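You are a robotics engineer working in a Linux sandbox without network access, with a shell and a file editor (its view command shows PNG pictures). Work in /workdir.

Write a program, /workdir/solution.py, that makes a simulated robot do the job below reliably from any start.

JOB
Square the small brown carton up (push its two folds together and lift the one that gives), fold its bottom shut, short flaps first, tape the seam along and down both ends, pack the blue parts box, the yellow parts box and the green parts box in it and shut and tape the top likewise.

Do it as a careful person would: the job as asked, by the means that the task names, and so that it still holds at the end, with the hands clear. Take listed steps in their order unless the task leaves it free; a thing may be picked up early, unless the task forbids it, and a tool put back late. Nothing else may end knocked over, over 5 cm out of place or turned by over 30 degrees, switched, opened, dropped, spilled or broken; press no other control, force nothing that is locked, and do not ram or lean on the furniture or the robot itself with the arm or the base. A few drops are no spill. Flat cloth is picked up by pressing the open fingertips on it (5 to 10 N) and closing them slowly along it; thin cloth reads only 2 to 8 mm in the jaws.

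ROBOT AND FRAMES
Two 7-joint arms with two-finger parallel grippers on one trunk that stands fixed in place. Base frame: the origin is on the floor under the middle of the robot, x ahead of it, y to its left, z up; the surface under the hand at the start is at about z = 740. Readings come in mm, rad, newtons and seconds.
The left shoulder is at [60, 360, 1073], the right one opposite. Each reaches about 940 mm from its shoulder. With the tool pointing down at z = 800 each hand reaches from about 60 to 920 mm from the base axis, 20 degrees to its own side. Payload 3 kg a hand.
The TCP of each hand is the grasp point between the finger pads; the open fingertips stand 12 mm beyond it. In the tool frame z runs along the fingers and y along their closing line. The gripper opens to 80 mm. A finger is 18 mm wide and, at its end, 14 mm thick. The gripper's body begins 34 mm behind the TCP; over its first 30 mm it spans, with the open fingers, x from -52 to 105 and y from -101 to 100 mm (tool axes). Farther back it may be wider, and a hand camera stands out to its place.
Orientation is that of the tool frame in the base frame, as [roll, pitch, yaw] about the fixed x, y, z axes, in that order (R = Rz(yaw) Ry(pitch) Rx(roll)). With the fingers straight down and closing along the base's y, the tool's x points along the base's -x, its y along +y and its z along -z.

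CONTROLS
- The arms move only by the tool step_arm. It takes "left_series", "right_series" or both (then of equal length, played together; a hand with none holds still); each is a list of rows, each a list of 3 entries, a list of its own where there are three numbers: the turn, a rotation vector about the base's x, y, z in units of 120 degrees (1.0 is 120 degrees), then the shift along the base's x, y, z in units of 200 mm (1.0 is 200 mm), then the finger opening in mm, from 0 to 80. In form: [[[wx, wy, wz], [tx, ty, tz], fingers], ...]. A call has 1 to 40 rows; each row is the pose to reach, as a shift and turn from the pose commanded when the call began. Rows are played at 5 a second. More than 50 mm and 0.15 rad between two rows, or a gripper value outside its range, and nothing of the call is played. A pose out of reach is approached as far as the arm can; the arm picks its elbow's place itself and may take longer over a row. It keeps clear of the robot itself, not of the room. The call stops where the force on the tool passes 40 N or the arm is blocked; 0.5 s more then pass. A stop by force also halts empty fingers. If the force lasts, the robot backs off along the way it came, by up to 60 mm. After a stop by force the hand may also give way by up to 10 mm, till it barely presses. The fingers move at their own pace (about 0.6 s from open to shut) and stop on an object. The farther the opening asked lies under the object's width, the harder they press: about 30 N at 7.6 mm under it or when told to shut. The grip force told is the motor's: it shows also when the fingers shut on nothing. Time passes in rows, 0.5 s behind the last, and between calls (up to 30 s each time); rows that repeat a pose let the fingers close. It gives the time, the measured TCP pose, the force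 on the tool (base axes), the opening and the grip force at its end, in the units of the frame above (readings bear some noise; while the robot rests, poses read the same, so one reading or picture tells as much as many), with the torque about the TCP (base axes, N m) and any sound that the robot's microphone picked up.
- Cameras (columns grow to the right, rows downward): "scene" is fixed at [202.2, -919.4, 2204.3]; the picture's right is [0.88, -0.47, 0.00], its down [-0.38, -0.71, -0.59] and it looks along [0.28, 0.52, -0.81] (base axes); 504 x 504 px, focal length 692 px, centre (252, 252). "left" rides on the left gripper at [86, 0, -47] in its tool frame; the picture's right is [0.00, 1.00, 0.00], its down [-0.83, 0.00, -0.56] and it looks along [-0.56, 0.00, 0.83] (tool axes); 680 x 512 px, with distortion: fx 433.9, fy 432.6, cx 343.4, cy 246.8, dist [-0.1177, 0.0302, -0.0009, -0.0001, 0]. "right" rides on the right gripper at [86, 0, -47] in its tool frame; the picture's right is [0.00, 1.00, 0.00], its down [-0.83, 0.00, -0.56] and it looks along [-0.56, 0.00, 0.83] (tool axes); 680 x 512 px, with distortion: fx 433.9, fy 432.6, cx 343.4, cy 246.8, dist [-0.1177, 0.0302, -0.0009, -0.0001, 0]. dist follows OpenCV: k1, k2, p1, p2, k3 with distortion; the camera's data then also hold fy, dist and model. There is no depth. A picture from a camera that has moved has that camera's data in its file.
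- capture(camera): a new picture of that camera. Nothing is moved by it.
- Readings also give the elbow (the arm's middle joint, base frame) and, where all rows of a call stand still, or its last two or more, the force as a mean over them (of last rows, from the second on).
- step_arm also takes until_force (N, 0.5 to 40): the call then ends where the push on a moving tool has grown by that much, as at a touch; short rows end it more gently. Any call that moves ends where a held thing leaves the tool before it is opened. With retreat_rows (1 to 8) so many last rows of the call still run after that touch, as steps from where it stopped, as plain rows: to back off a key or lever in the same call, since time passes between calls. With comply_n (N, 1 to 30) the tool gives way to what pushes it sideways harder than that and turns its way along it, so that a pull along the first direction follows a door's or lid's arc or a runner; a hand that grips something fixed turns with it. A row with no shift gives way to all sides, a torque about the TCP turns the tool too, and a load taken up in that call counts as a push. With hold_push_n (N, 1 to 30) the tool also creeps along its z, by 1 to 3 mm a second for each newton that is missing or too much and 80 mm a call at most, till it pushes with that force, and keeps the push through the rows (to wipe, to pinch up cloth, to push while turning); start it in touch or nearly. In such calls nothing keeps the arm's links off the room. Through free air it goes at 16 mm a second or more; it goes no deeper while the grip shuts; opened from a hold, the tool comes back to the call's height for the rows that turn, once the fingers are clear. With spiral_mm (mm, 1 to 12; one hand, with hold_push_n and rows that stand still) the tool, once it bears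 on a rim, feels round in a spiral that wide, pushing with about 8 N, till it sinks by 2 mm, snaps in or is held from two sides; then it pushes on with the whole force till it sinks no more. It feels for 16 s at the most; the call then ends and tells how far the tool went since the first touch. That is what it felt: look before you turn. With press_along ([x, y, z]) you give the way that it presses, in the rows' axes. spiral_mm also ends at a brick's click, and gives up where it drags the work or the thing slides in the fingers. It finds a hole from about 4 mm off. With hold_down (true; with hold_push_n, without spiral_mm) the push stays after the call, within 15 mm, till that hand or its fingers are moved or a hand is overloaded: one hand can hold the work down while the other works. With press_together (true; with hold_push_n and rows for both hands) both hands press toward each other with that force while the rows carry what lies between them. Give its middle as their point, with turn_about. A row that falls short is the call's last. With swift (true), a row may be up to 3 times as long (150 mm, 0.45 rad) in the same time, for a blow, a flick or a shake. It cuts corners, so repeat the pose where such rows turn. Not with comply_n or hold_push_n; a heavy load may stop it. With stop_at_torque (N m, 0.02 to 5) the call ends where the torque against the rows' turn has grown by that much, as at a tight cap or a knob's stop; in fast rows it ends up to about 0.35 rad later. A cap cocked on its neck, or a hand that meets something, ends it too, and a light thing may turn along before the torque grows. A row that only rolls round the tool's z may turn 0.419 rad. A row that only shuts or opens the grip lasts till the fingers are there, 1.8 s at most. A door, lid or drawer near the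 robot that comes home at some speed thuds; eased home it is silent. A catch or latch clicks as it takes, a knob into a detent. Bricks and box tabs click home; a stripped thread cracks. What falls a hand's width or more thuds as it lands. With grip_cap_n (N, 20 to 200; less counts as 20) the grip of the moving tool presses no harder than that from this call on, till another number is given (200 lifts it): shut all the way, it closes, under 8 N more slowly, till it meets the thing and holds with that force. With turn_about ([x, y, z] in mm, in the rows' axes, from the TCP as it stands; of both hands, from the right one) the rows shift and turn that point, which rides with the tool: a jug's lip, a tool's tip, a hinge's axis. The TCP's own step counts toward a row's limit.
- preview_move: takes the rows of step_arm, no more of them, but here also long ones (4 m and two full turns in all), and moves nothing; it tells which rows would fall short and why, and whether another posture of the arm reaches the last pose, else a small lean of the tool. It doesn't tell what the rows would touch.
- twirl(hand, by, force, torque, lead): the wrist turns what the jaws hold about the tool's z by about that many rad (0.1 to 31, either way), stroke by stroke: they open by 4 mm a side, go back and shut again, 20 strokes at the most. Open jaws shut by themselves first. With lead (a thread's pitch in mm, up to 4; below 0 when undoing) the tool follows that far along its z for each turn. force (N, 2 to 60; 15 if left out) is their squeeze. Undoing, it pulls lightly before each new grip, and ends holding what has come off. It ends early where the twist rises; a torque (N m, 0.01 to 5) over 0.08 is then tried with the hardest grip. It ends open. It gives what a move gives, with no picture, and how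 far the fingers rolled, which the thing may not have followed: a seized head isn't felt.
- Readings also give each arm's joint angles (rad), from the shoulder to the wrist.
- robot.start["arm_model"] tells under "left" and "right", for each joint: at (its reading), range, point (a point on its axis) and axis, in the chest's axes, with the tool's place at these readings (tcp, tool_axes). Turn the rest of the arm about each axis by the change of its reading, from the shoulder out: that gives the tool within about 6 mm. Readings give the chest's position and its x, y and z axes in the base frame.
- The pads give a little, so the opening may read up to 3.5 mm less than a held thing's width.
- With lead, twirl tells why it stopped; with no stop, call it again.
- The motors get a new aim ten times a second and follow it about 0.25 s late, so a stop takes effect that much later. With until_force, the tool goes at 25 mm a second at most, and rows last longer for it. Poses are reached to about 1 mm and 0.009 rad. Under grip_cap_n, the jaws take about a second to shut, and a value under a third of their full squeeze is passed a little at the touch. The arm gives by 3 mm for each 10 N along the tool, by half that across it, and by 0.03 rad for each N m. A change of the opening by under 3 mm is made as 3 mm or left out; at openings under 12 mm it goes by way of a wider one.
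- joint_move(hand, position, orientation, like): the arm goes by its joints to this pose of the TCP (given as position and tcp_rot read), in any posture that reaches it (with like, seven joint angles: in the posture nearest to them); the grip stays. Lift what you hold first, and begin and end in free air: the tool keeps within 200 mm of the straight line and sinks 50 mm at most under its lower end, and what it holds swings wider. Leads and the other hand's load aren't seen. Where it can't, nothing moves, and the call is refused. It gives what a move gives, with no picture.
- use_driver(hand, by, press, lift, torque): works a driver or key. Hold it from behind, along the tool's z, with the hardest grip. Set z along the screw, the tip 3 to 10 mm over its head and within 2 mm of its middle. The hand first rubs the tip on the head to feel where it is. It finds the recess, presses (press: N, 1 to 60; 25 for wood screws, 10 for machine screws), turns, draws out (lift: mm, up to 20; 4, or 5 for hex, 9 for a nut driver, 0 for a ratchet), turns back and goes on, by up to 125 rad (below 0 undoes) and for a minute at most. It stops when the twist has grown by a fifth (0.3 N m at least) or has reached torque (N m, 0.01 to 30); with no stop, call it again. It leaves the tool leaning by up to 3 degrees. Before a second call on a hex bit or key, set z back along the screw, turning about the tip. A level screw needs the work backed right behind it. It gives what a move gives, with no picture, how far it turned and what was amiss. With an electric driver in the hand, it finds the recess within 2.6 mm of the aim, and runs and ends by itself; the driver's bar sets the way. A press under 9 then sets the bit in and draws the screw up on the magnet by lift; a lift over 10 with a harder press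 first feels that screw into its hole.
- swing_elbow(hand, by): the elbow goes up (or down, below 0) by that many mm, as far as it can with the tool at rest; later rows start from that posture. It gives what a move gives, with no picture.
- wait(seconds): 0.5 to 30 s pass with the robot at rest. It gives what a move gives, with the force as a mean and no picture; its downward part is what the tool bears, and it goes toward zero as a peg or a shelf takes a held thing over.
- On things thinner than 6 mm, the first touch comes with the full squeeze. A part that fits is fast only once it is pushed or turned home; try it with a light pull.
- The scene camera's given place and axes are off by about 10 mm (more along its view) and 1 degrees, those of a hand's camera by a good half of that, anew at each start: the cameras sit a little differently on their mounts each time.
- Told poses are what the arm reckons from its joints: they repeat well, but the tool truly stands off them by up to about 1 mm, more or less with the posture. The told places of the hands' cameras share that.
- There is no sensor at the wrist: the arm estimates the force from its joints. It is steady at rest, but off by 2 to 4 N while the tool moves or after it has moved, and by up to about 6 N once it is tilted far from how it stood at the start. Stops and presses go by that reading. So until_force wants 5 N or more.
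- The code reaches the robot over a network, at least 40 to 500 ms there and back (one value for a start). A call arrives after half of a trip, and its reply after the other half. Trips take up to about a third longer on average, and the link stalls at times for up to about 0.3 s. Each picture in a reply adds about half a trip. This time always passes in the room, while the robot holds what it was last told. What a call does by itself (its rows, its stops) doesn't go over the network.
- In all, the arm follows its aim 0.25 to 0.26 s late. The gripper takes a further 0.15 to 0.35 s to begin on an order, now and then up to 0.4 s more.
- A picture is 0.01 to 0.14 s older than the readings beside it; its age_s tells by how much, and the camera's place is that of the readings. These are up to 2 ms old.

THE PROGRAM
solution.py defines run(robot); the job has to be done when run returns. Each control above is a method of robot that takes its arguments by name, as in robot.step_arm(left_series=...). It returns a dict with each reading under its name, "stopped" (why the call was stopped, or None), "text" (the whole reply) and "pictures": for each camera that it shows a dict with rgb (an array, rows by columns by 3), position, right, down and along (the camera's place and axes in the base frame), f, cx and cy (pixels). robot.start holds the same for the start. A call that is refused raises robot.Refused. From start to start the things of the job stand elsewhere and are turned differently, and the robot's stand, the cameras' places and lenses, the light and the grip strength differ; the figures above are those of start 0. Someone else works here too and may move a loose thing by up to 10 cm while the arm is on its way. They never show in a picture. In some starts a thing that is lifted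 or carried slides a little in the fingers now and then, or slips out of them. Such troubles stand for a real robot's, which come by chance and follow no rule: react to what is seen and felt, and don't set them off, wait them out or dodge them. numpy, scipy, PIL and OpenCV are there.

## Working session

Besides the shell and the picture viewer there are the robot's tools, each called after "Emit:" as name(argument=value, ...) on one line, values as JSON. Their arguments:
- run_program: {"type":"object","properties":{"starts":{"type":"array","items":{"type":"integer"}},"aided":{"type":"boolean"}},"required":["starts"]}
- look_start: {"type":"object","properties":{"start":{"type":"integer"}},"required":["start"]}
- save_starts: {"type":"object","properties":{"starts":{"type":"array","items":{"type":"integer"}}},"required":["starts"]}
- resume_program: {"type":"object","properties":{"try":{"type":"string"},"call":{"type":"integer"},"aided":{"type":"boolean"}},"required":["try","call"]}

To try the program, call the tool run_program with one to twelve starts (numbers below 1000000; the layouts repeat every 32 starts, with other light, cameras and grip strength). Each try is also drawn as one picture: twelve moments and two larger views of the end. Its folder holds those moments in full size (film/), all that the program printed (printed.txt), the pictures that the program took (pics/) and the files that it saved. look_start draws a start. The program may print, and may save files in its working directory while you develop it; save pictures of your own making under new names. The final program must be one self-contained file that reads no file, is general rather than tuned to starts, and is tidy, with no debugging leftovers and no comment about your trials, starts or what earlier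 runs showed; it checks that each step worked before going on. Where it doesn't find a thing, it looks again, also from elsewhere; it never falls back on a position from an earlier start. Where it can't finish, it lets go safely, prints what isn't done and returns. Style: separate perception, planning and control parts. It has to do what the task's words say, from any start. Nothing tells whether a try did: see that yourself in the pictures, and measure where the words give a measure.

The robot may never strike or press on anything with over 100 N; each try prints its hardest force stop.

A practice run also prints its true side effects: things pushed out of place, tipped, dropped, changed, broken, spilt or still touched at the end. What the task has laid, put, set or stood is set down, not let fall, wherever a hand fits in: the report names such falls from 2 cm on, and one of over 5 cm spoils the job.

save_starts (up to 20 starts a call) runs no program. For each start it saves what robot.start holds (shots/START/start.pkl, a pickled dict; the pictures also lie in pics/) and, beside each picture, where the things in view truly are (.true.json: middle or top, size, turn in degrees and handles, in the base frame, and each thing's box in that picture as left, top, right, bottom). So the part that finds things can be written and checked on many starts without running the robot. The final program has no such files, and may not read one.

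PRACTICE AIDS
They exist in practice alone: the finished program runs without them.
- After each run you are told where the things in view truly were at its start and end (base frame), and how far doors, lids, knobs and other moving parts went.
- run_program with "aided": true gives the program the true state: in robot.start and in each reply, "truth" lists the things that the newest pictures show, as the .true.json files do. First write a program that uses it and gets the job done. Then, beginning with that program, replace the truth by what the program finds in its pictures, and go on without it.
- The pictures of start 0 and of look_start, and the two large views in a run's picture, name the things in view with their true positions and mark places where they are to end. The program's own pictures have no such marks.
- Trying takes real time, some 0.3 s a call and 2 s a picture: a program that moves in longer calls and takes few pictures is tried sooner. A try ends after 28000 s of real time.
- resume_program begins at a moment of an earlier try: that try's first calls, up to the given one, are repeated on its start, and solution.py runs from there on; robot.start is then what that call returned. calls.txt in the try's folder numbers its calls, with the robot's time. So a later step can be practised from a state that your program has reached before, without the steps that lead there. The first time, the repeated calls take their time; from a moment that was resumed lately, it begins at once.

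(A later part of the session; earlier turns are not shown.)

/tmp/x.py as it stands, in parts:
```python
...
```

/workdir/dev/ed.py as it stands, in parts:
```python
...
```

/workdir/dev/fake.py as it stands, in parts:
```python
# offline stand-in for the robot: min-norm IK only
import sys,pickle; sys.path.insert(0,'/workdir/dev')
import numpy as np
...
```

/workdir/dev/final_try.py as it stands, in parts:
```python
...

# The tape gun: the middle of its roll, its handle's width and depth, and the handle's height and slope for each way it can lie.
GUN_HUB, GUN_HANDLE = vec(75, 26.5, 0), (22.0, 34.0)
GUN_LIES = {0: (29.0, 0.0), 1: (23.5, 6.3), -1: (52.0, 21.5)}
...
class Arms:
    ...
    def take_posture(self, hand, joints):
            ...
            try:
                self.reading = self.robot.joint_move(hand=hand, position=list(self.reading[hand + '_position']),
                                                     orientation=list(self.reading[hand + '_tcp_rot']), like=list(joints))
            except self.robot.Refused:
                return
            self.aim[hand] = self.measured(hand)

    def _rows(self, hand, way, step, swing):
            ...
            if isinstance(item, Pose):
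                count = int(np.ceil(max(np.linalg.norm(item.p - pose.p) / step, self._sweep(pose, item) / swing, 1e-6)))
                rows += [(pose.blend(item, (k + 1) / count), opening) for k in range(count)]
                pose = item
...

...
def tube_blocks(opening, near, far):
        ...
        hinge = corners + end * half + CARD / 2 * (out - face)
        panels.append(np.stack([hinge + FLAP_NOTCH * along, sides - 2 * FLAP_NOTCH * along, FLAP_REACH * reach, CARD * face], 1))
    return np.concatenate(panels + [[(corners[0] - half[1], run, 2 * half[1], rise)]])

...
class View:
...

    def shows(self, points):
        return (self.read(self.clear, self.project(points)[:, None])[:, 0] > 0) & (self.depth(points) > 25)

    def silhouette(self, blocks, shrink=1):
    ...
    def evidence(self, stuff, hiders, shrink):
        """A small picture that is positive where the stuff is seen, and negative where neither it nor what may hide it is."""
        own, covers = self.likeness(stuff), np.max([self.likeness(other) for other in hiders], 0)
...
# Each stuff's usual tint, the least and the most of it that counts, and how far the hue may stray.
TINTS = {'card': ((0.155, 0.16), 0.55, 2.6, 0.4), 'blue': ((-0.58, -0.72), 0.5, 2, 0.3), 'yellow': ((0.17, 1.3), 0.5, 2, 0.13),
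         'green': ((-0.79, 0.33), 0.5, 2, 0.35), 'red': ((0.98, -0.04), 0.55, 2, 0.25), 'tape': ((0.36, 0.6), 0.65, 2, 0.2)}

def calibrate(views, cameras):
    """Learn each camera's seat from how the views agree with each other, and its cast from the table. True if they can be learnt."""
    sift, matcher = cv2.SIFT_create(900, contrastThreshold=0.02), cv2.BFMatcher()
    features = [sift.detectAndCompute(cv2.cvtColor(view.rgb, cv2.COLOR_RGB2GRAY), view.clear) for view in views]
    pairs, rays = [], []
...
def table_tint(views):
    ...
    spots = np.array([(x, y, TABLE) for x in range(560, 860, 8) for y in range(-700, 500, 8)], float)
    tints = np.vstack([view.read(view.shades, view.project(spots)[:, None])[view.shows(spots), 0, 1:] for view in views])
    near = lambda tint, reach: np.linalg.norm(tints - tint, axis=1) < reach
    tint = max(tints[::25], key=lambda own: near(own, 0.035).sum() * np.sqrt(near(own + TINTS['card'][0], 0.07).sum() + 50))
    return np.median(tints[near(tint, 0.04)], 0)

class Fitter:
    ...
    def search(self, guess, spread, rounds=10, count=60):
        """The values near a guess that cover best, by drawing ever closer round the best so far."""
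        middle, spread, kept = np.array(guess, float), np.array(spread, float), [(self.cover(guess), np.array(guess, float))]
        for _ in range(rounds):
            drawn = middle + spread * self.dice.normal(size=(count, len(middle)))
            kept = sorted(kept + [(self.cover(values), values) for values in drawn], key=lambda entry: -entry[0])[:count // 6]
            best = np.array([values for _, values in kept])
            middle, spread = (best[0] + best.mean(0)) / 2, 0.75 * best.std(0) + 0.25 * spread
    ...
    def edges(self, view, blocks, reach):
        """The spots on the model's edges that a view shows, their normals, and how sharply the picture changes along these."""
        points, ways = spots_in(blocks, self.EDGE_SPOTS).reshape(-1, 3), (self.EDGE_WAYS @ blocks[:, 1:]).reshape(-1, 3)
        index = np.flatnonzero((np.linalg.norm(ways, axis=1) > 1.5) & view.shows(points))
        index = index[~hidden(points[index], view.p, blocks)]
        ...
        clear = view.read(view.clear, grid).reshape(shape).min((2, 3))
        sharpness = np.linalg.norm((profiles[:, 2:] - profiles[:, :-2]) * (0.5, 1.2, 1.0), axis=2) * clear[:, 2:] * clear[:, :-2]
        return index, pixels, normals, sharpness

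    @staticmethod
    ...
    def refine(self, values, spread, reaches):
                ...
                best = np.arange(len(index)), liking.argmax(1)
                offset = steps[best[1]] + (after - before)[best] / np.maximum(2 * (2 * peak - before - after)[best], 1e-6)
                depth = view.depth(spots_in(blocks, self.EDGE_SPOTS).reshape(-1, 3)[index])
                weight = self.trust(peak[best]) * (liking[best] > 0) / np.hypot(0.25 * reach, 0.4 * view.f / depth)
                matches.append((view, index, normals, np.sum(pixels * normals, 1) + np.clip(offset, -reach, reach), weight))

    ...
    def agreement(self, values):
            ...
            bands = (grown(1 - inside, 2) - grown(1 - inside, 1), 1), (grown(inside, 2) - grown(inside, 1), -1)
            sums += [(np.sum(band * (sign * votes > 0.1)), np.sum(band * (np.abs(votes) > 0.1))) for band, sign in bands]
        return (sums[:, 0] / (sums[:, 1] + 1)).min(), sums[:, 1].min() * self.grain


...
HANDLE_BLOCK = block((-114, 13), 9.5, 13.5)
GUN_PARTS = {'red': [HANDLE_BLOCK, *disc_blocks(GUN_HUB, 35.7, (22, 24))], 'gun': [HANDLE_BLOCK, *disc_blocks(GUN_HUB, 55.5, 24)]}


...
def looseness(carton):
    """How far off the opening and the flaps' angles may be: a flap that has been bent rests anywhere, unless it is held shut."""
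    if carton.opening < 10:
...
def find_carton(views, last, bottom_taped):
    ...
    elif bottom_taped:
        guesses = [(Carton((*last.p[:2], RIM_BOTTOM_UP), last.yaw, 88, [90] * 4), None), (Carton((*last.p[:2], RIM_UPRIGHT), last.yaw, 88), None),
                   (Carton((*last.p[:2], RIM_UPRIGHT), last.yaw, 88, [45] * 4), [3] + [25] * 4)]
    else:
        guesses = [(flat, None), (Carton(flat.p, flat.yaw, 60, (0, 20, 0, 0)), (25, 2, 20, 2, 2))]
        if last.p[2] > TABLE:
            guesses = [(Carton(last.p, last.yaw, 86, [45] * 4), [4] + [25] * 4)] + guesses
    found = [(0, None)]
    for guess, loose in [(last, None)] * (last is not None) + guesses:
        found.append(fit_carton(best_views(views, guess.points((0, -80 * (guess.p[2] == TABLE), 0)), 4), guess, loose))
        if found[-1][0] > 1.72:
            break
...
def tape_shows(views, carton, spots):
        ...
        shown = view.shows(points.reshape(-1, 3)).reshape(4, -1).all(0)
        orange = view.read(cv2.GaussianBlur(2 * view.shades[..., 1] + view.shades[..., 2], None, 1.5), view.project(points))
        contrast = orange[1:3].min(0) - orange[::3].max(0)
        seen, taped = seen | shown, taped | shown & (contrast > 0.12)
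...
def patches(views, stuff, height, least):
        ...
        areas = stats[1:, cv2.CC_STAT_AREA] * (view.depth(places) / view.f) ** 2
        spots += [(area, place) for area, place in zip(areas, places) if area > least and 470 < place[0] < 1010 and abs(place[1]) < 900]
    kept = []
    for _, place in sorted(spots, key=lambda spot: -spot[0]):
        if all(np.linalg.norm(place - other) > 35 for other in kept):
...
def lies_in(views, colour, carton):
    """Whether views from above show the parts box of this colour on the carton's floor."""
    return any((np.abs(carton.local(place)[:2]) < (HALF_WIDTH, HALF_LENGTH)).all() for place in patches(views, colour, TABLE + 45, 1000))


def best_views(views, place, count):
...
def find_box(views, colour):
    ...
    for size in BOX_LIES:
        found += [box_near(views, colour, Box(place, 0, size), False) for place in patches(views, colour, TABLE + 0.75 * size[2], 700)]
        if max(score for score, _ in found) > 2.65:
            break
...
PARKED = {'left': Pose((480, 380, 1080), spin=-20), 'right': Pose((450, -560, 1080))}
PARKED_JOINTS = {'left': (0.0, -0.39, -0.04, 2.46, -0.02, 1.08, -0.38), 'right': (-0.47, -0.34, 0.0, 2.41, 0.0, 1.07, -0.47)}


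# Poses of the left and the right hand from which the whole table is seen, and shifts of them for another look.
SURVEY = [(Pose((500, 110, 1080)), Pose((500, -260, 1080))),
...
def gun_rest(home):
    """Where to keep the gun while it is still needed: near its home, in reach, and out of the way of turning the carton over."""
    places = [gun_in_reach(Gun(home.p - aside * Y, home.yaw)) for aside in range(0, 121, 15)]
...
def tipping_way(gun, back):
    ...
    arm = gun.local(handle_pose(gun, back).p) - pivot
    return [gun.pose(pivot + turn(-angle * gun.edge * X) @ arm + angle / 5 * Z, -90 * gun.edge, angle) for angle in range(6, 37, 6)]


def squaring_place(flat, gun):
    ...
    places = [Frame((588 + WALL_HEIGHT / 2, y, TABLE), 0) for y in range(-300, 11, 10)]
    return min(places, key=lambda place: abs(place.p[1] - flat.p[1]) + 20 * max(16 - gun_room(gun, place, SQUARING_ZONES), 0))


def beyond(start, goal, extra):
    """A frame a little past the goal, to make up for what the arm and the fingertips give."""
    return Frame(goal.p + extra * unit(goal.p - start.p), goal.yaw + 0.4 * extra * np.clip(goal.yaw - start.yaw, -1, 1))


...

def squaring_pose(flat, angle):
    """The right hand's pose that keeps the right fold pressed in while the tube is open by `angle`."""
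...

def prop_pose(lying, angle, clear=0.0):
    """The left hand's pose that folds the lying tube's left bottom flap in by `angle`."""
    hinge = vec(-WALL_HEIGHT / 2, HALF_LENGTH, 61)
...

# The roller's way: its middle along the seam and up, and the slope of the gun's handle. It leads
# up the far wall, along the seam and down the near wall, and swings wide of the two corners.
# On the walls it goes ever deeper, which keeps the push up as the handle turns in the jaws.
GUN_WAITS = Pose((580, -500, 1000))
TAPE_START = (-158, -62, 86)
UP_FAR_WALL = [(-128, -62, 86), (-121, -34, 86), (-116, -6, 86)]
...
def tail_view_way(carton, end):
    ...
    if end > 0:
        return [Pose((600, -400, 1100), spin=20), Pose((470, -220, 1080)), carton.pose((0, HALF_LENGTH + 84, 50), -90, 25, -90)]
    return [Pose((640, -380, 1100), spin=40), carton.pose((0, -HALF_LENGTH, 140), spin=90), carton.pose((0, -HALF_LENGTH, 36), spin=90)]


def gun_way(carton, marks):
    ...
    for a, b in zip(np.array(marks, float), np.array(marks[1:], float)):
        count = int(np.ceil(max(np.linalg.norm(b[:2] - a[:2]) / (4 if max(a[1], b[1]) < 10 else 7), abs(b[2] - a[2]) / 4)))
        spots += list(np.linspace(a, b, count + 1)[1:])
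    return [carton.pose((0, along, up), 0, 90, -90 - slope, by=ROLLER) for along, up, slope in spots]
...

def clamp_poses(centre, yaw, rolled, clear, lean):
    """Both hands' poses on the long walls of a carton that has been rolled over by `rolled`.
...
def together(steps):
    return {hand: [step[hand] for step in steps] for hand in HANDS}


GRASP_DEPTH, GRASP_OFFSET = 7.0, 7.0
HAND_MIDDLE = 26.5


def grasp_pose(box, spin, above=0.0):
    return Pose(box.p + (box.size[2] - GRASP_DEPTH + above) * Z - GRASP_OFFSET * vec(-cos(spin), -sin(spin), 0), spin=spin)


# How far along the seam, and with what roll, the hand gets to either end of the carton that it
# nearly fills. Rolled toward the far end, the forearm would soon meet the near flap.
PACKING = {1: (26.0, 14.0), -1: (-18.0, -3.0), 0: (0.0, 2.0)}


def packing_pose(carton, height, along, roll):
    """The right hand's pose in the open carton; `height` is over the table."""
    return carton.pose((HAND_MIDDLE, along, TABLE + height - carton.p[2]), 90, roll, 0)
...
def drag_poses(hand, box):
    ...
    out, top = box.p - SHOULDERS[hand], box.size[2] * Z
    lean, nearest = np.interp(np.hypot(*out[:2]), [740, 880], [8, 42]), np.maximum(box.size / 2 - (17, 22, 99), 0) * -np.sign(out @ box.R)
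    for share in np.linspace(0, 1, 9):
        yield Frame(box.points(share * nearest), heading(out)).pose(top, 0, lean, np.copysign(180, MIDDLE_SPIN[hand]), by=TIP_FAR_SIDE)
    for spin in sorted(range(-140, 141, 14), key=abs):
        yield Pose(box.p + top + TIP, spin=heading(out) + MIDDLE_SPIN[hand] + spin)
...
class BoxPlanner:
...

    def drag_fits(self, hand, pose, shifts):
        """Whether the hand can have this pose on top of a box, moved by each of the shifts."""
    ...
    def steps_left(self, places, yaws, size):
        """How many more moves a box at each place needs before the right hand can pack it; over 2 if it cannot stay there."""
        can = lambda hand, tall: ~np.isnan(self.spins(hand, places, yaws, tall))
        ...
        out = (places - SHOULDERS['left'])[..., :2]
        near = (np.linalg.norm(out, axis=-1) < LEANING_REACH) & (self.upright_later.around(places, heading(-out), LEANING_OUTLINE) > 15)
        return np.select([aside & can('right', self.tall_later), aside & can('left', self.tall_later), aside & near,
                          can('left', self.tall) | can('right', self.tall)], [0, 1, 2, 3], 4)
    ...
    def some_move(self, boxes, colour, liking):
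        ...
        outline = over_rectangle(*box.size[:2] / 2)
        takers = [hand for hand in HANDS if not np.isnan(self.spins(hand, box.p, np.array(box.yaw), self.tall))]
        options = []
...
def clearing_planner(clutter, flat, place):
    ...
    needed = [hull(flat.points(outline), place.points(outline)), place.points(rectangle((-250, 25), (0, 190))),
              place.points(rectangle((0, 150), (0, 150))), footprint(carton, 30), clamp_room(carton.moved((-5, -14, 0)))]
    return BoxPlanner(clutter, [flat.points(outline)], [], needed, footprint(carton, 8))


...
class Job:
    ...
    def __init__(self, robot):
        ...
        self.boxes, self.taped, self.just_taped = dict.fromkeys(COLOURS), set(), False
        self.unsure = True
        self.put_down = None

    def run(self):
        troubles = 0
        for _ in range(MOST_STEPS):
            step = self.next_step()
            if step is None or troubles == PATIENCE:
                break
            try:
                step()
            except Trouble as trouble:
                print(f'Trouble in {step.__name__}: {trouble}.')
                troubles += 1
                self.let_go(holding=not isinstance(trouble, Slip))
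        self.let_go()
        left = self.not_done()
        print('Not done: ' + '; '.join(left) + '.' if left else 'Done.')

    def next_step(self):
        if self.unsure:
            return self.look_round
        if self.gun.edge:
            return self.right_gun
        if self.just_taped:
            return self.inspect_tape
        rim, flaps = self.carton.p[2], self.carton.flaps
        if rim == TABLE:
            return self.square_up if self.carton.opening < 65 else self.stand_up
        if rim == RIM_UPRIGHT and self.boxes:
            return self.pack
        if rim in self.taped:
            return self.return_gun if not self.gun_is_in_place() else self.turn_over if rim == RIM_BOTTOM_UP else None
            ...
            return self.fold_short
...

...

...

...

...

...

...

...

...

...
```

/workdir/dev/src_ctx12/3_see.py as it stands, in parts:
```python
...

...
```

```bash
cd /workdir; cat > /tmp/wrap1.py <<'EOF'
import sys; sys.path.insert(0, '/workdir/dev')
from ed import ed
with ed('1_base') as f:
    f.rep("# The tape gun: the middle of its roll, its handle's width and depth, and the handle's height and slope for each way it can lie.",
          "# The tape gun: the middle of its roll, its handle's width and depth,\n# and the handle's height and slope for each way that it can lie.")
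with ed('2_ctrl') as f:
    f.rep("""            try:
                self.reading = self.robot.joint_move(hand=hand, position=list(self.reading[hand + '_position']),
                                                     orientation=list(self.reading[hand + '_tcp_rot']), like=list(joints))
""", """            position, orientation = (list(self.reading[hand + key]) for key in ('_position', '_tcp_rot'))
            try:
                self.reading = self.robot.joint_move(hand=hand, position=position, orientation=orientation,
                                                     like=list(joints))
""")
    f.rep("""                count = int(np.ceil(max(np.linalg.norm(item.p - pose.p) / step, self._sweep(pose, item) / swing, 1e-6)))
""", """                needed = max(np.linalg.norm(item.p - pose.p) / step, self._sweep(pose, item) / swing)
                count = max(int(np.ceil(needed)), 1)
""")
with ed('3_see') as f:
    f.rep("""        panels.append(np.stack([hinge + FLAP_NOTCH * along, sides - 2 * FLAP_NOTCH * along, FLAP_REACH * reach, CARD * face], 1))
""", """        notch = FLAP_NOTCH * along
        panels.append(np.stack([hinge + notch, sides - 2 * notch, FLAP_REACH * reach, CARD * face], 1))
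""")
    f.rep('''"""A small picture that is positive where the stuff is seen, and negative where neither it nor what may hide it is."""''',
          '''"""A small picture: positive where the stuff is seen, negative where neither it nor what may hide it is."""''')
    f.between("TINTS = {", "\n\n\ndef calibrate", """TINTS = {'card': ((0.155, 0.16), 0.55, 2.6, 0.4), 'tape': ((0.36, 0.6), 0.65, 2, 0.2),
         'blue': ((-0.58, -0.72), 0.5, 2, 0.3), 'yellow': ((0.17, 1.3), 0.5, 2, 0.13),
         'green': ((-0.79, 0.33), 0.5, 2, 0.35), 'red': ((0.98, -0.04), 0.55, 2, 0.25)}""")
    f.rep('''"""Learn each camera's seat from how the views agree with each other, and its cast from the table. True if they can be learnt."""''',
          '''"""Learn each camera's seat from how the views agree, and its cast from the table. True if they can be learnt."""''')
    f.rep("""    tints = np.vstack([view.read(view.shades, view.project(spots)[:, None])[view.shows(spots), 0, 1:] for view in views])
""", """    tints = np.vstack([view.sample(view.shades, spots)[view.shows(spots), 1:] for view in views])
""")
    f.rep("""    tint = max(tints[::25], key=lambda own: near(own, 0.035).sum() * np.sqrt(near(own + TINTS['card'][0], 0.07).sum() + 50))
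""", """    weight = lambda tint: near(tint, 0.035).sum() * np.sqrt(near(tint + TINTS['card'][0], 0.07).sum() + 50)
    tint = max(tints[::25], key=weight)
""")
    f.rep("""    def shows(self, points):
        return (self.read(self.clear, self.project(points)[:, None])[:, 0] > 0) & (self.depth(points) > 25)
""", '''    def sample(self, image, points):
        """The image's values where a row of points is seen."""
        return self.read(image, self.project(points)[:, None])[:, 0]

    def shows(self, points):
        return (self.sample(self.clear, points) > 0) & (self.depth(points) > 25)
''')
    f.rep("""        middle, spread, kept = np.array(guess, float), np.array(spread, float), [(self.cover(guess), np.array(guess, float))]
""", """        middle, spread = np.array(guess, float), np.array(spread, float)
        kept = [(self.cover(middle), middle)]
""")
    f.rep("""            kept = sorted(kept + [(self.cover(values), values) for values in drawn], key=lambda entry: -entry[0])[:count // 6]
""", """            kept += [(self.cover(values), values) for values in drawn]
            kept = sorted(kept, key=lambda entry: -entry[0])[:count // 6]
""")
    f.rep('''"""The spots on the model's edges that a view shows, their normals, and how sharply the picture changes along these."""''',
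          '''"""The spots on the model's edges that a view shows, their normals, and the picture's change along these."""''')
    f.rep("""        points, ways = spots_in(blocks, self.EDGE_SPOTS).reshape(-1, 3), (self.EDGE_WAYS @ blocks[:, 1:]).reshape(-1, 3)
""", """        points = spots_in(blocks, self.EDGE_SPOTS).reshape(-1, 3)
        ways = (self.EDGE_WAYS @ blocks[:, 1:]).reshape(-1, 3)
""")
    f.rep("""        sharpness = np.linalg.norm((profiles[:, 2:] - profiles[:, :-2]) * (0.5, 1.2, 1.0), axis=2) * clear[:, 2:] * clear[:, :-2]
        return index, pixels, normals, sharpness
""", """        sharpness = np.linalg.norm((profiles[:, 2:] - profiles[:, :-2]) * (0.5, 1.2, 1.0), axis=2)
        return index, pixels, normals, sharpness * clear[:, 2:] * clear[:, :-2]
""")
    f.rep("""                offset = steps[best[1]] + (after - before)[best] / np.maximum(2 * (2 * peak - before - after)[best], 1e-6)
""", """                bend = np.maximum(2 * (2 * peak - before - after)[best], 1e-6)
                offset = np.clip(steps[best[1]] + (after - before)[best] / bend, -reach, reach)
""")
    f.rep("np.sum(pixels * normals, 1) + np.clip(offset, -reach, reach), weight))", "np.sum(pixels * normals, 1) + offset, weight))")
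    f.rep("""            sums += [(np.sum(band * (sign * votes > 0.1)), np.sum(band * (np.abs(votes) > 0.1))) for band, sign in bands]
""", """            sums += [(np.sum(band * (sign * votes > 0.1)), np.sum(band * (np.abs(votes) > 0.1)))
                     for band, sign in bands]
""")
    f.rep("""GUN_PARTS = {'red': [HANDLE_BLOCK, *disc_blocks(GUN_HUB, 35.7, (22, 24))], 'gun':""", """GUN_PARTS = {'red': [HANDLE_BLOCK, *disc_blocks(GUN_HUB, 35.7, (22, 24))],
             'gun':""")
    f.rep('''"""How far off the opening and the flaps' angles may be: a flap that has been bent rests anywhere, unless it is held shut."""''',
          '''"""How far off the opening and the flaps' angles may be: a bent flap rests anywhere, unless it is held shut."""''')
    f.rep("""    votes = sum(view.shows(spots) * (view.read(view.likeness('card'), view.project(spots)[:, None])[:, 0] - 0.6) for view in views)
""", """    votes = sum(view.shows(spots) * (view.sample(view.likeness('card'), spots) - 0.6) for view in views)
""")
    f.between("        guesses = [(Carton((*last.p[:2], RIM_BOTTOM_UP), last.yaw, 88, [90] * 4)", "    else:\n        guesses = [(flat, None), (Carton(flat.p", """        standing = lambda rim, flaps: Carton((*last.p[:2], rim), last.yaw, 88, [flaps] * 4)
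        guesses = [(standing(RIM_BOTTOM_UP, 90), None), (standing(RIM_UPRIGHT, 0), None),
                   (standing(RIM_UPRIGHT, 45), [3] + [25] * 4)]
""")
    f.rep("""        found.append(fit_carton(best_views(views, guess.points((0, -80 * (guess.p[2] == TABLE), 0)), 4), guess, loose))
""", """        middle = guess.points((0, -80 if guess.p[2] == TABLE else 0, 0))
        found.append(fit_carton(best_views(views, middle, 4), guess, loose))
""")
    f.rep("""        orange = view.read(cv2.GaussianBlur(2 * view.shades[..., 1] + view.shades[..., 2], None, 1.5), view.project(points))
""", """        blurred = cv2.GaussianBlur(2 * view.shades[..., 1] + view.shades[..., 2], None, 1.5)
        orange = view.read(blurred, view.project(points))
""")
    f.rep("""        spots += [(area, place) for area, place in zip(areas, places) if area > least and 470 < place[0] < 1010 and abs(place[1]) < 900]
""", """        spots += [(area, place) for area, place in zip(areas, places)
                  if area > least and 470 < place[0] < 1010 and abs(place[1]) < 900]
""")
    f.rep("""    return any((np.abs(carton.local(place)[:2]) < (HALF_WIDTH, HALF_LENGTH)).all() for place in patches(views, colour, TABLE + 45, 1000))
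""", """    return any((np.abs(carton.local(place)[:2]) < (HALF_WIDTH, HALF_LENGTH)).all()
               for place in patches(views, colour, TABLE + 45, 1000))
""")
    f.rep("""        found += [box_near(views, colour, Box(place, 0, size), False) for place in patches(views, colour, TABLE + 0.75 * size[2], 700)]
""", """        places = patches(views, colour, TABLE + 0.75 * size[2], 700)
        found += [box_near(views, colour, Box(place, 0, size), False) for place in places]
""")
    f.rep("""    found = [(0, None)]
    for edge, place, yaw, off in itertools.product(GUN_LIES, patches(views, 'red', TABLE + 45, 1200), (0, 60, -60, 180, 120, -120), (-50, 75)):
""", """    found, places = [(0, None)], patches(views, 'red', TABLE + 45, 1200)
    for edge, place, yaw, off in itertools.product(GUN_LIES, places, (0, 60, -60, 180, 120, -120), (-50, 75)):
""")
with ed('4_plan') as f:
    f.rep("""-0.02, 1.08, -0.38), 'right':""", """-0.02, 1.08, -0.38),
                 'right':""")
    f.rep("""1.07, -0.47)}


# Poses""", """1.07, -0.47)}

# Poses""")
    f.rep('''"""Where to keep the gun while it is still needed: near its home, in reach, and out of the way of turning the carton over."""''',
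          '''"""Where to keep the gun while it is needed: near its home, in reach, and clear of turning the carton over."""''')
    f.rep("""    return [gun.pose(pivot + turn(-angle * gun.edge * X) @ arm + angle / 5 * Z, -90 * gun.edge, angle) for angle in range(6, 37, 6)]
""", """    return [gun.pose(pivot + turn(-angle * gun.edge * X) @ arm + angle / 5 * Z, -90 * gun.edge, angle)
            for angle in range(6, 37, 6)]
""")
    f.rep("""    return min(places, key=lambda place: abs(place.p[1] - flat.p[1]) + 20 * max(16 - gun_room(gun, place, SQUARING_ZONES), 0))
""", """    crowding = lambda place: max(16 - gun_room(gun, place, SQUARING_ZONES), 0)
    return min(places, key=lambda place: abs(place.p[1] - flat.p[1]) + 20 * crowding(place))
""")
    f.rep("""    return Frame(goal.p + extra * unit(goal.p - start.p), goal.yaw + 0.4 * extra * np.clip(goal.yaw - start.yaw, -1, 1))
""", """    turning = np.clip(goal.yaw - start.yaw, -1, 1)
    return Frame(goal.p + extra * unit(goal.p - start.p), goal.yaw + 0.4 * extra * turning)
""")
    f.rep("""Pose((470, -220, 1080)), carton.pose((0, HALF_LENGTH + 84""", """Pose((470, -220, 1080)),
                carton.pose((0, HALF_LENGTH + 84""")
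    f.rep("""spin=90), carton.pose((0, -HALF_LENGTH, 36)""", """spin=90),
            carton.pose((0, -HALF_LENGTH, 36)""")
    f.rep("""        count = int(np.ceil(max(np.linalg.norm(b[:2] - a[:2]) / (4 if max(a[1], b[1]) < 10 else 7), abs(b[2] - a[2]) / 4)))
""", """        step = 4 if max(a[1], b[1]) < 10 else 7
        count = int(np.ceil(max(np.linalg.norm(b[:2] - a[:2]) / step, abs(b[2] - a[2]) / 4)))
""")
    f.rep("""    return Pose(box.p + (box.size[2] - GRASP_DEPTH + above) * Z - GRASP_OFFSET * vec(-cos(spin), -sin(spin), 0), spin=spin)
""", """    return Frame(box.p, spin).pose((GRASP_OFFSET, 0, box.size[2] - GRASP_DEPTH + above))
""")
    f.rep("""    lean, nearest = np.interp(np.hypot(*out[:2]), [740, 880], [8, 42]), np.maximum(box.size / 2 - (17, 22, 99), 0) * -np.sign(out @ box.R)
    for share in np.linspace(0, 1, 9):
        yield Frame(box.points(share * nearest), heading(out)).pose(top, 0, lean, np.copysign(180, MIDDLE_SPIN[hand]), by=TIP_FAR_SIDE)
""", """    lean, half_turn = np.interp(np.hypot(*out[:2]), [740, 880], [8, 42]), np.copysign(180, MIDDLE_SPIN[hand])
    nearest = np.maximum(box.size / 2 - (17, 22, 99), 0) * -np.sign(out @ box.R)
    for share in np.linspace(0, 1, 9):
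        yield Frame(box.points(share * nearest), heading(out)).pose(top, 0, lean, half_turn, by=TIP_FAR_SIDE)
""")
    f.rep('''"""How many more moves a box at each place needs before the right hand can pack it; over 2 if it cannot stay there."""''',
          '''"""How many moves a box at each place needs before the right hand can pack it; over 2 if it cannot stay."""''')
    f.rep("""        near = (np.linalg.norm(out, axis=-1) < LEANING_REACH) & (self.upright_later.around(places, heading(-out), LEANING_OUTLINE) > 15)
""", """        near = np.linalg.norm(out, axis=-1) < LEANING_REACH
        near &= self.upright_later.around(places, heading(-out), LEANING_OUTLINE) > 15
""")
    f.rep("""              place.points(rectangle((0, 150), (0, 150))), footprint(carton, 30), clamp_room(carton.moved((-5, -14, 0)))]
""", """              place.points(rectangle((0, 150), (0, 150))), footprint(carton, 30),
              clamp_room(carton.moved((-5, -14, 0)))]
""")
with ed('5_job') as f:
    f.between("    def run(self):", "    def withdraw", '''    def run(self):
        patience = PATIENCE
        for _ in range(MOST_STEPS):
            step = self.next_step()
            if step is None or patience <= 0:
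                break
            try:
                step()
            except Exception as trouble:
                self.note(step, trouble)
                patience -= getattr(trouble, 'weight', 1)
                self.let_go()
        self.let_go()
        left = self.not_done()
        print('Not done: ' + '; '.join(left) + '.' if left else 'Done.')

    def next_step(self):
        if self.put_down:
            return self.put_down
        if self.unsure:
            return self.look_round
        if self.gun.edge:
            return self.right_gun
        if self.just_taped:
            return self.inspect_tape
        rim, flaps = self.carton.p[2], self.carton.flaps
        if rim == TABLE:
            return self.square_up if self.carton.opening < 65 else self.stand_up
        if rim == RIM_UPRIGHT and self.boxes:
            return self.pack
        if rim in self.taped:
            if not self.gun_is_in_place():
                return self.return_gun
            return self.turn_over if rim == RIM_BOTTOM_UP else None
        if min(flaps[1::2]) < 52 and max(flaps[::2]) < 25:
            return self.fold_short
        return self.fold_long if min(flaps[::2]) < 25 else self.tape_seam

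    def not_done(self):
        steps = {'squaring the carton up': self.carton is not None and self.carton.opening > 65,
                 'shutting and taping its bottom': RIM_BOTTOM_UP in self.taped,
                 **{f'packing the {colour} parts box': colour not in self.boxes for colour in COLOURS},
                 'shutting and taping its top': RIM_UPRIGHT in self.taped,
                 'putting the tape gun back': self.gun_is_in_place()}
        return [step for step, done in steps.items() if not done]

    def note(self, step, trouble):
        """Tell what went wrong. All things have to be found anew, and what has slipped out need not be put down."""
        print(f'Trouble in {step.__name__}: {trouble}.')
        self.unsure = True
        if isinstance(trouble, Slip):
            self.put_down = None

    def let_go(self):
        """Put down what is held and take both hands out of the way."""
        withdrawals = [functools.partial(self.withdraw, hand) for hand in HANDS[::-1]]
        for action in filter(None, [self.put_down, *withdrawals]):
            try:
                action()
            except Exception as trouble:
                self.note(self.let_go, trouble)

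''')
    f.rep("""        self.unsure = True
        self.put_down = None

    def run""", """        # Whether all things have to be found anew, and the step that puts down what is held.
        self.unsure, self.put_down = True, None

    def run""")
    f.rep("""            boxes = {colour: box and box_near(views, colour, box)[1] or find_box(views, colour) for colour, box in self.boxes.items()}
""", """            boxes = {colour: box and box_near(views, colour, box)[1] or find_box(views, colour)
                     for colour, box in self.boxes.items()}
""")
    f.rep("""            known = [carton_model(TABLE)(*carton_values(carton))] + [box_blocks(box.size, *box.p[:2], box.yaw) for box in boxes.values()]
""", """            known = [carton_model(TABLE)(*carton_values(carton))]
            known += [box_blocks(box.size, *box.p[:2], box.yaw) for box in boxes.values()]
""")
    f.between("        arms.move(left=stop_pose(flat, flat.opening), right=squaring", "\n    def prop", """        arms.move(left=stop_pose(flat, flat.opening), right=squaring_pose(flat, flat.opening),
                  step=4, rest=2, touching=True)
        angles = [angle for angle in SQUARING_ANGLES if angle > flat.opening]
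        arms.move(left=[stop_pose(flat, angle) for angle in angles],
                  right=[squaring_pose(flat, angle) for angle in angles], touching=True)
""")
    f.rep("""        out, bend = side * carton.R[:, 0], lambda first, last: [long_flap_pose(carton, side, a) for a in range(first, last + 1, 3)]
""", """        out = side * carton.R[:, 0]
        bend = lambda first, last: [long_flap_pose(carton, side, angle) for angle in range(first, last + 1, 3)]
""")
    f.rep('''"""Look at the tape gun again. True if it lies where it was taken to be; else it now belongs where it was moved to."""''',
          '''"""Look at the tape gun again. True if it lies where it was taken to be; if moved, it now belongs there."""''')
    f.rep("""        arms.move(right=[Pose.leaning((680, -420, 1120), 80, 60, -55), start + 130 * Z, start], step=25, swing=5, rest=1)
""", """        arms.move(right=[GUN_COMES, start + 130 * Z, start], step=25, swing=5, rest=1)
""")
    f.rep("""130, 110)), 0, 25, -150), side_hold_pose(carton, 70), side_hold_pose(carton, 15)])""", """130, 110)), 0, 25, -150),
                        side_hold_pose(carton, 70), side_hold_pose(carton, 15)])""")
    f.rep("""Pose.leaning((520, -440, 1130), 80, 50, -70), GUN_WAITS]""", """GUN_LEAVES, GUN_WAITS]""")
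    f.between("    def turn_over", "    def check_clamp", '''    def turn_over(self):
        """Clamp the carton between both hands, roll it over and stand it on its taped bottom."""
        arms, goal = self.arms, station(RIM_UPRIGHT)
        self.arrange(turning_planner(self.clutter, self.carton), dict.fromkeys(COLOURS, 2))
        self.park(*HANDS)
        centre, yaw = self.carton.p - CLAMP_DEPTH * Z, self.carton.yaw
        aloft, down = vec(*goal.p[:2], 940), goal.p + (CLAMP_DEPTH - WALL_HEIGHT) * Z
        self.clamp(centre, yaw)
        for way in (raising_way(centre, yaw, aloft, goal.yaw), rolling_way(aloft, goal.yaw)):
            self.check_clamp()
            arms.move(**way, rest=1, touching=True)
        self.carton = goal
        self.check_clamp()
        arms.move(**lowering_way(aloft, down + 15 * Z, goal.yaw), rest=1, touching=True)
        arms.move(**clamp_poses(down - Z, goal.yaw, 180), step=3, rest=1, touching=True)
        self.put_down = None
        arms.move(**clamp_poses(down, goal.yaw, 180, 15), step=4)
        arms.move(**together([clamp_poses(down + up * Z, goal.yaw, 180, clear) for up, clear in ((50, 45), (210, 70))]))
        self.see_carton(*HANDS)
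        arms.move(left=PARKED['left'] + 20 * Z, right=Pose((600, -380, 1100), spin=-60))
        self.park(*HANDS)

    def clamp(self, centre, yaw):
        arms, wide = self.arms, clamp_poses(centre + 130 * Z, yaw, 0, 70)
        arms.move(left=[80, Pose((560, 200, 1100), spin=-60), wide['left']],
                  right=[0, Pose((620, -450, 1080)), wide['right']])
        self.check_carton(*HANDS)
        closing_in = [clamp_poses(centre + up * Z, yaw, 0, clear) for up, clear in ((60, 25), (0, 12))]
        arms.move(**together(closing_in), step=20)
        arms.move(**clamp_poses(centre, yaw, 0), step=4, rest=2, touching=True)
        self.put_down = self.lower_clamp

''')
    f.rep("""        self.arms.move(**{hand: aims[hand] + min(TABLE + 85 - aims[hand].p[2], 0) * Z for hand in HANDS}, step=5, touching=True, until_force=6)
""", """        self.arms.move(**{hand: aims[hand] + min(TABLE + 85 - aims[hand].p[2], 0) * Z for hand in HANDS},
                       step=5, touching=True, until_force=6)
""")
    f.rep("""            all((self.drag_box if kind == 'drag' else self.lift_box)(colour, hand, goal, planner) for colour, kind, hand, goal in moves)
""", """            for colour, kind, hand, goal in moves:
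                move_box = self.drag_box if kind == 'drag' else self.lift_box
                if not move_box(colour, hand, goal, planner):
                    break
""")
    f.rep("""        self.put_down = lambda: self.set_box(hand, taken, box.size)
        arms.grip(hand, 0)
""", """
        def put_back():
            self.set_box(hand, taken, box.size)

        self.put_down = put_back
        arms.grip(hand, 0)
""")
    f.rep("""        start, end = arms.aim[hand], grasp_pose(goal, float(planner.spins(hand, goal.p, np.array(goal.yaw), planner.tall)))
""", """        start, end = arms.aim[hand], grasp_pose(goal, planner.spin(hand, goal))
""")
    f.rep("""        spin = float(planner.spins(hand, box.p, np.array(box.yaw), planner.tall))
""", """        spin = planner.spin(hand, box)
""")
    f.rep("""        over = lambda box, above: pose + (box.p - start.p + above * Z - 0.5 * max(above - 12, 0) * pose.R[:, 2] * (1, 1, 0))
        arms.opening[hand] = 0.0
""", """
        def over(box, above):
            return pose + (box.p - start.p + above * Z - 0.5 * max(above - 12, 0) * pose.R[:, 2] * (1, 1, 0))

        arms.opening[hand] = 0.0
""")
    f.rep("""        arms.move(right=[packing_pose(carton, 85, 0, 0), packing_pose(carton, 250, 0, 0), inside_view_pose(carton)], step=20)
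""", """        way_out = [packing_pose(carton, height, 0, 0) for height in (85, 250)]
        arms.move(right=[*way_out, inside_view_pose(carton)], step=20)
""")
with ed('4_plan') as f:
    f.rep("""def squaring_pose(flat, angle):""", """# The tube is opened slowly at first, and a little past square, since it springs back.
SQUARING_ANGLES = (3, 4, 5, 6.5, 8, 10, 12, *range(15, 94, 3), 95, 92, 89.5)


def squaring_pose(flat, angle):""")
    f.rep("""# The roller's way:""", """# The right hand's poses with the gun: where it waits, and its ways to the carton and from it.
GUN_WAITS = Pose((580, -500, 1000))
GUN_COMES, GUN_LEAVES = Pose.leaning((680, -420, 1120), 80, 60, -55), Pose.leaning((520, -440, 1130), 80, 50, -70)
# The roller's way:""")
    f.rep("""handle turns in the jaws.
GUN_WAITS = Pose((580, -500, 1000))
""", """handle turns in the jaws.
""")
    f.rep("def clamp_poses(centre, yaw, rolled, clear, lean):", "def clamp_poses(centre, yaw, rolled, clear=-CLAMP_SQUEEZE, lean=CLAMP_LEAN):")
    f.rep("""    return {hand: [step[hand] for step in steps] for hand in HANDS}
""", '''    return {hand: [step[hand] for step in steps] for hand in HANDS}


def raising_way(start, yaw, aloft, new_yaw):
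    """The hands' ways that raise the clamped carton, coming level as they leave the table."""
    return together([clamp_poses(start + t * (aloft - start), yaw + t * (new_yaw - yaw), 0,
                                 lean=np.interp(t, [0.2, 1], [CLAMP_LEAN, 90])) for t in np.linspace(0, 1, 11)[1:]])


def rolling_way(aloft, yaw):
    return together([clamp_poses(aloft, yaw, rolled, lean=90) for rolled in range(5, 181, 5)])


def lowering_way(aloft, end, yaw):
    """The hands' ways that lower the carton once it is rolled over, leaning again to keep clear of the table."""
    return together([clamp_poses(aloft + t * (end - aloft), yaw, 180, lean=np.interp(t, [0, 0.7], [90, CLAMP_LEAN]))
                     for t in np.linspace(0, 1, 13)[1:]])
''')
    f.rep("""    def drag_fits(self""", """    def spin(self, hand, box):
        return float(self.spins(hand, box.p, np.array(box.yaw), self.tall))

    def drag_fits(self""")
    f.rep("not np.isnan(self.spins(hand, box.p, np.array(box.yaw), self.tall))]", "not np.isnan(self.spin(hand, box))]")
EOF
python3 /tmp/wrap1.py && python3 dev/final.py /dev/../../tmp/x.py 2>/dev/null || python3 dev/final.py dev/final_try.py; grep -n '.\{121,\}' src/*.py | grep -v INFO; cat dev/fake.py | head -40
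```

```text
unused []
2110 lines; {120: 0, 130: 0, 140: 0}
# offline stand-in for the robot: min-norm IK only
import sys,pickle; sys.path.insert(0,'/workdir/dev')
import numpy as np
from scipy.spatial.transform import Rotation as Rot
from kin import ARM
def solve(a,q,p,R):
    lo=a.rg[:,0].copy(); hi=a.rg[:,1]; lo[3]=0.47
    for k in range(25):
        pp,RR,P,W=a.fk(q,True); e=np.r_[(p-pp)/300,Rot.from_matrix(R@RR.T).as_rotvec()]
        if np.linalg.norm(e)<5e-4: break
        J=np.vstack([np.cross(W,pp-P).T/300,W.T]); act=np.ones(7,bool)
        for _ in range(3):
            Ja=J*act; dq=Ja.T@np.linalg.solve(Ja@Ja.T+2e-4*np.eye(6),e)
            bad=((q+dq>hi)|(q+dq<lo))&act
            if not bad.any(): break
            act&=~bad
        q=np.clip(q+dq*min(1,.3/(1e-9+np.abs(dq).max())),lo,hi)
    return q,np.linalg.norm(e[:3])*300,np.linalg.norm(e[3:]),np.minimum(q-lo,hi-q)
class Fake:
    class Refused(Exception): pass
    def __init__(s,start=10):
        st=pickle.load(open(f'/workdir/shots/{start}/start.pkl','rb')); s.start=st; s.q={h:np.array(st[h+'_joint angles']) for h in ARM}
        s.c={h:(np.array(st[h+'_position']),Rot.from_euler('xyz',st[h+'_tcp_rot']).as_matrix()) for h in ARM}; s.g={h:80. for h in ARM}; s.reset(); s.rows=0; s.calls=0
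    def reset(s): s.worst={h:(9,0) for h in ARM}; s.jump={h:0 for h in ARM}; s.fail={h:0 for h in ARM}
    def report(s,tag):
        print(f'{tag:14s}',*[f"{h[0]}: m{s.worst[h][0]:.2f}@j{s.worst[h][1]+1} dq{s.jump[h]:.2f} {'FAIL%.0f'%s.fail[h] if s.fail[h] else ''} {np.round(s.q[h],1).tolist()}" for h in ARM if s.worst[h][0]<9]); s.reset()
    def step_arm(s,**kw):
        s.calls+=1; n=0
        for h in ARM:
            rows=kw.get(h+'_series')
            if not rows: continue
            n=len(rows); assert n<=40
            p0,R0=s.c[h]; pp,Rp=p0,R0
            for w,t,g in rows:
                p=p0+200*np.array(t); R=Rot.from_rotvec(np.radians(120)*np.array(w)).as_matrix()@R0
                assert np.linalg.norm(p-pp)<=50 and Rot.from_matrix(R@Rp.T).magnitude()<=.15,(np.linalg.norm(p-pp),Rot.from_matrix(R@Rp.T).magnitude())
                q,e,an,m=solve(ARM[h],s.q[h],p,R); s.jump[h]=max(s.jump[h],np.abs(q-s.q[h]).max()); s.q[h]=q
                if m.min()<s.worst[h][0]: s.worst[h]=(m.min(),m.argmin())
                if e>2 or an>.02: s.fail[h]=max(s.fail[h],e+an*300)
                pp,Rp=p,R
```

```bash
cd /workdir; python3 dev/final.py; python3 -m py_compile solution.py && grep -c INFO solution.py
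```

```text
unused []
2110 lines; {120: 0, 130: 0, 140: 0}
0
```

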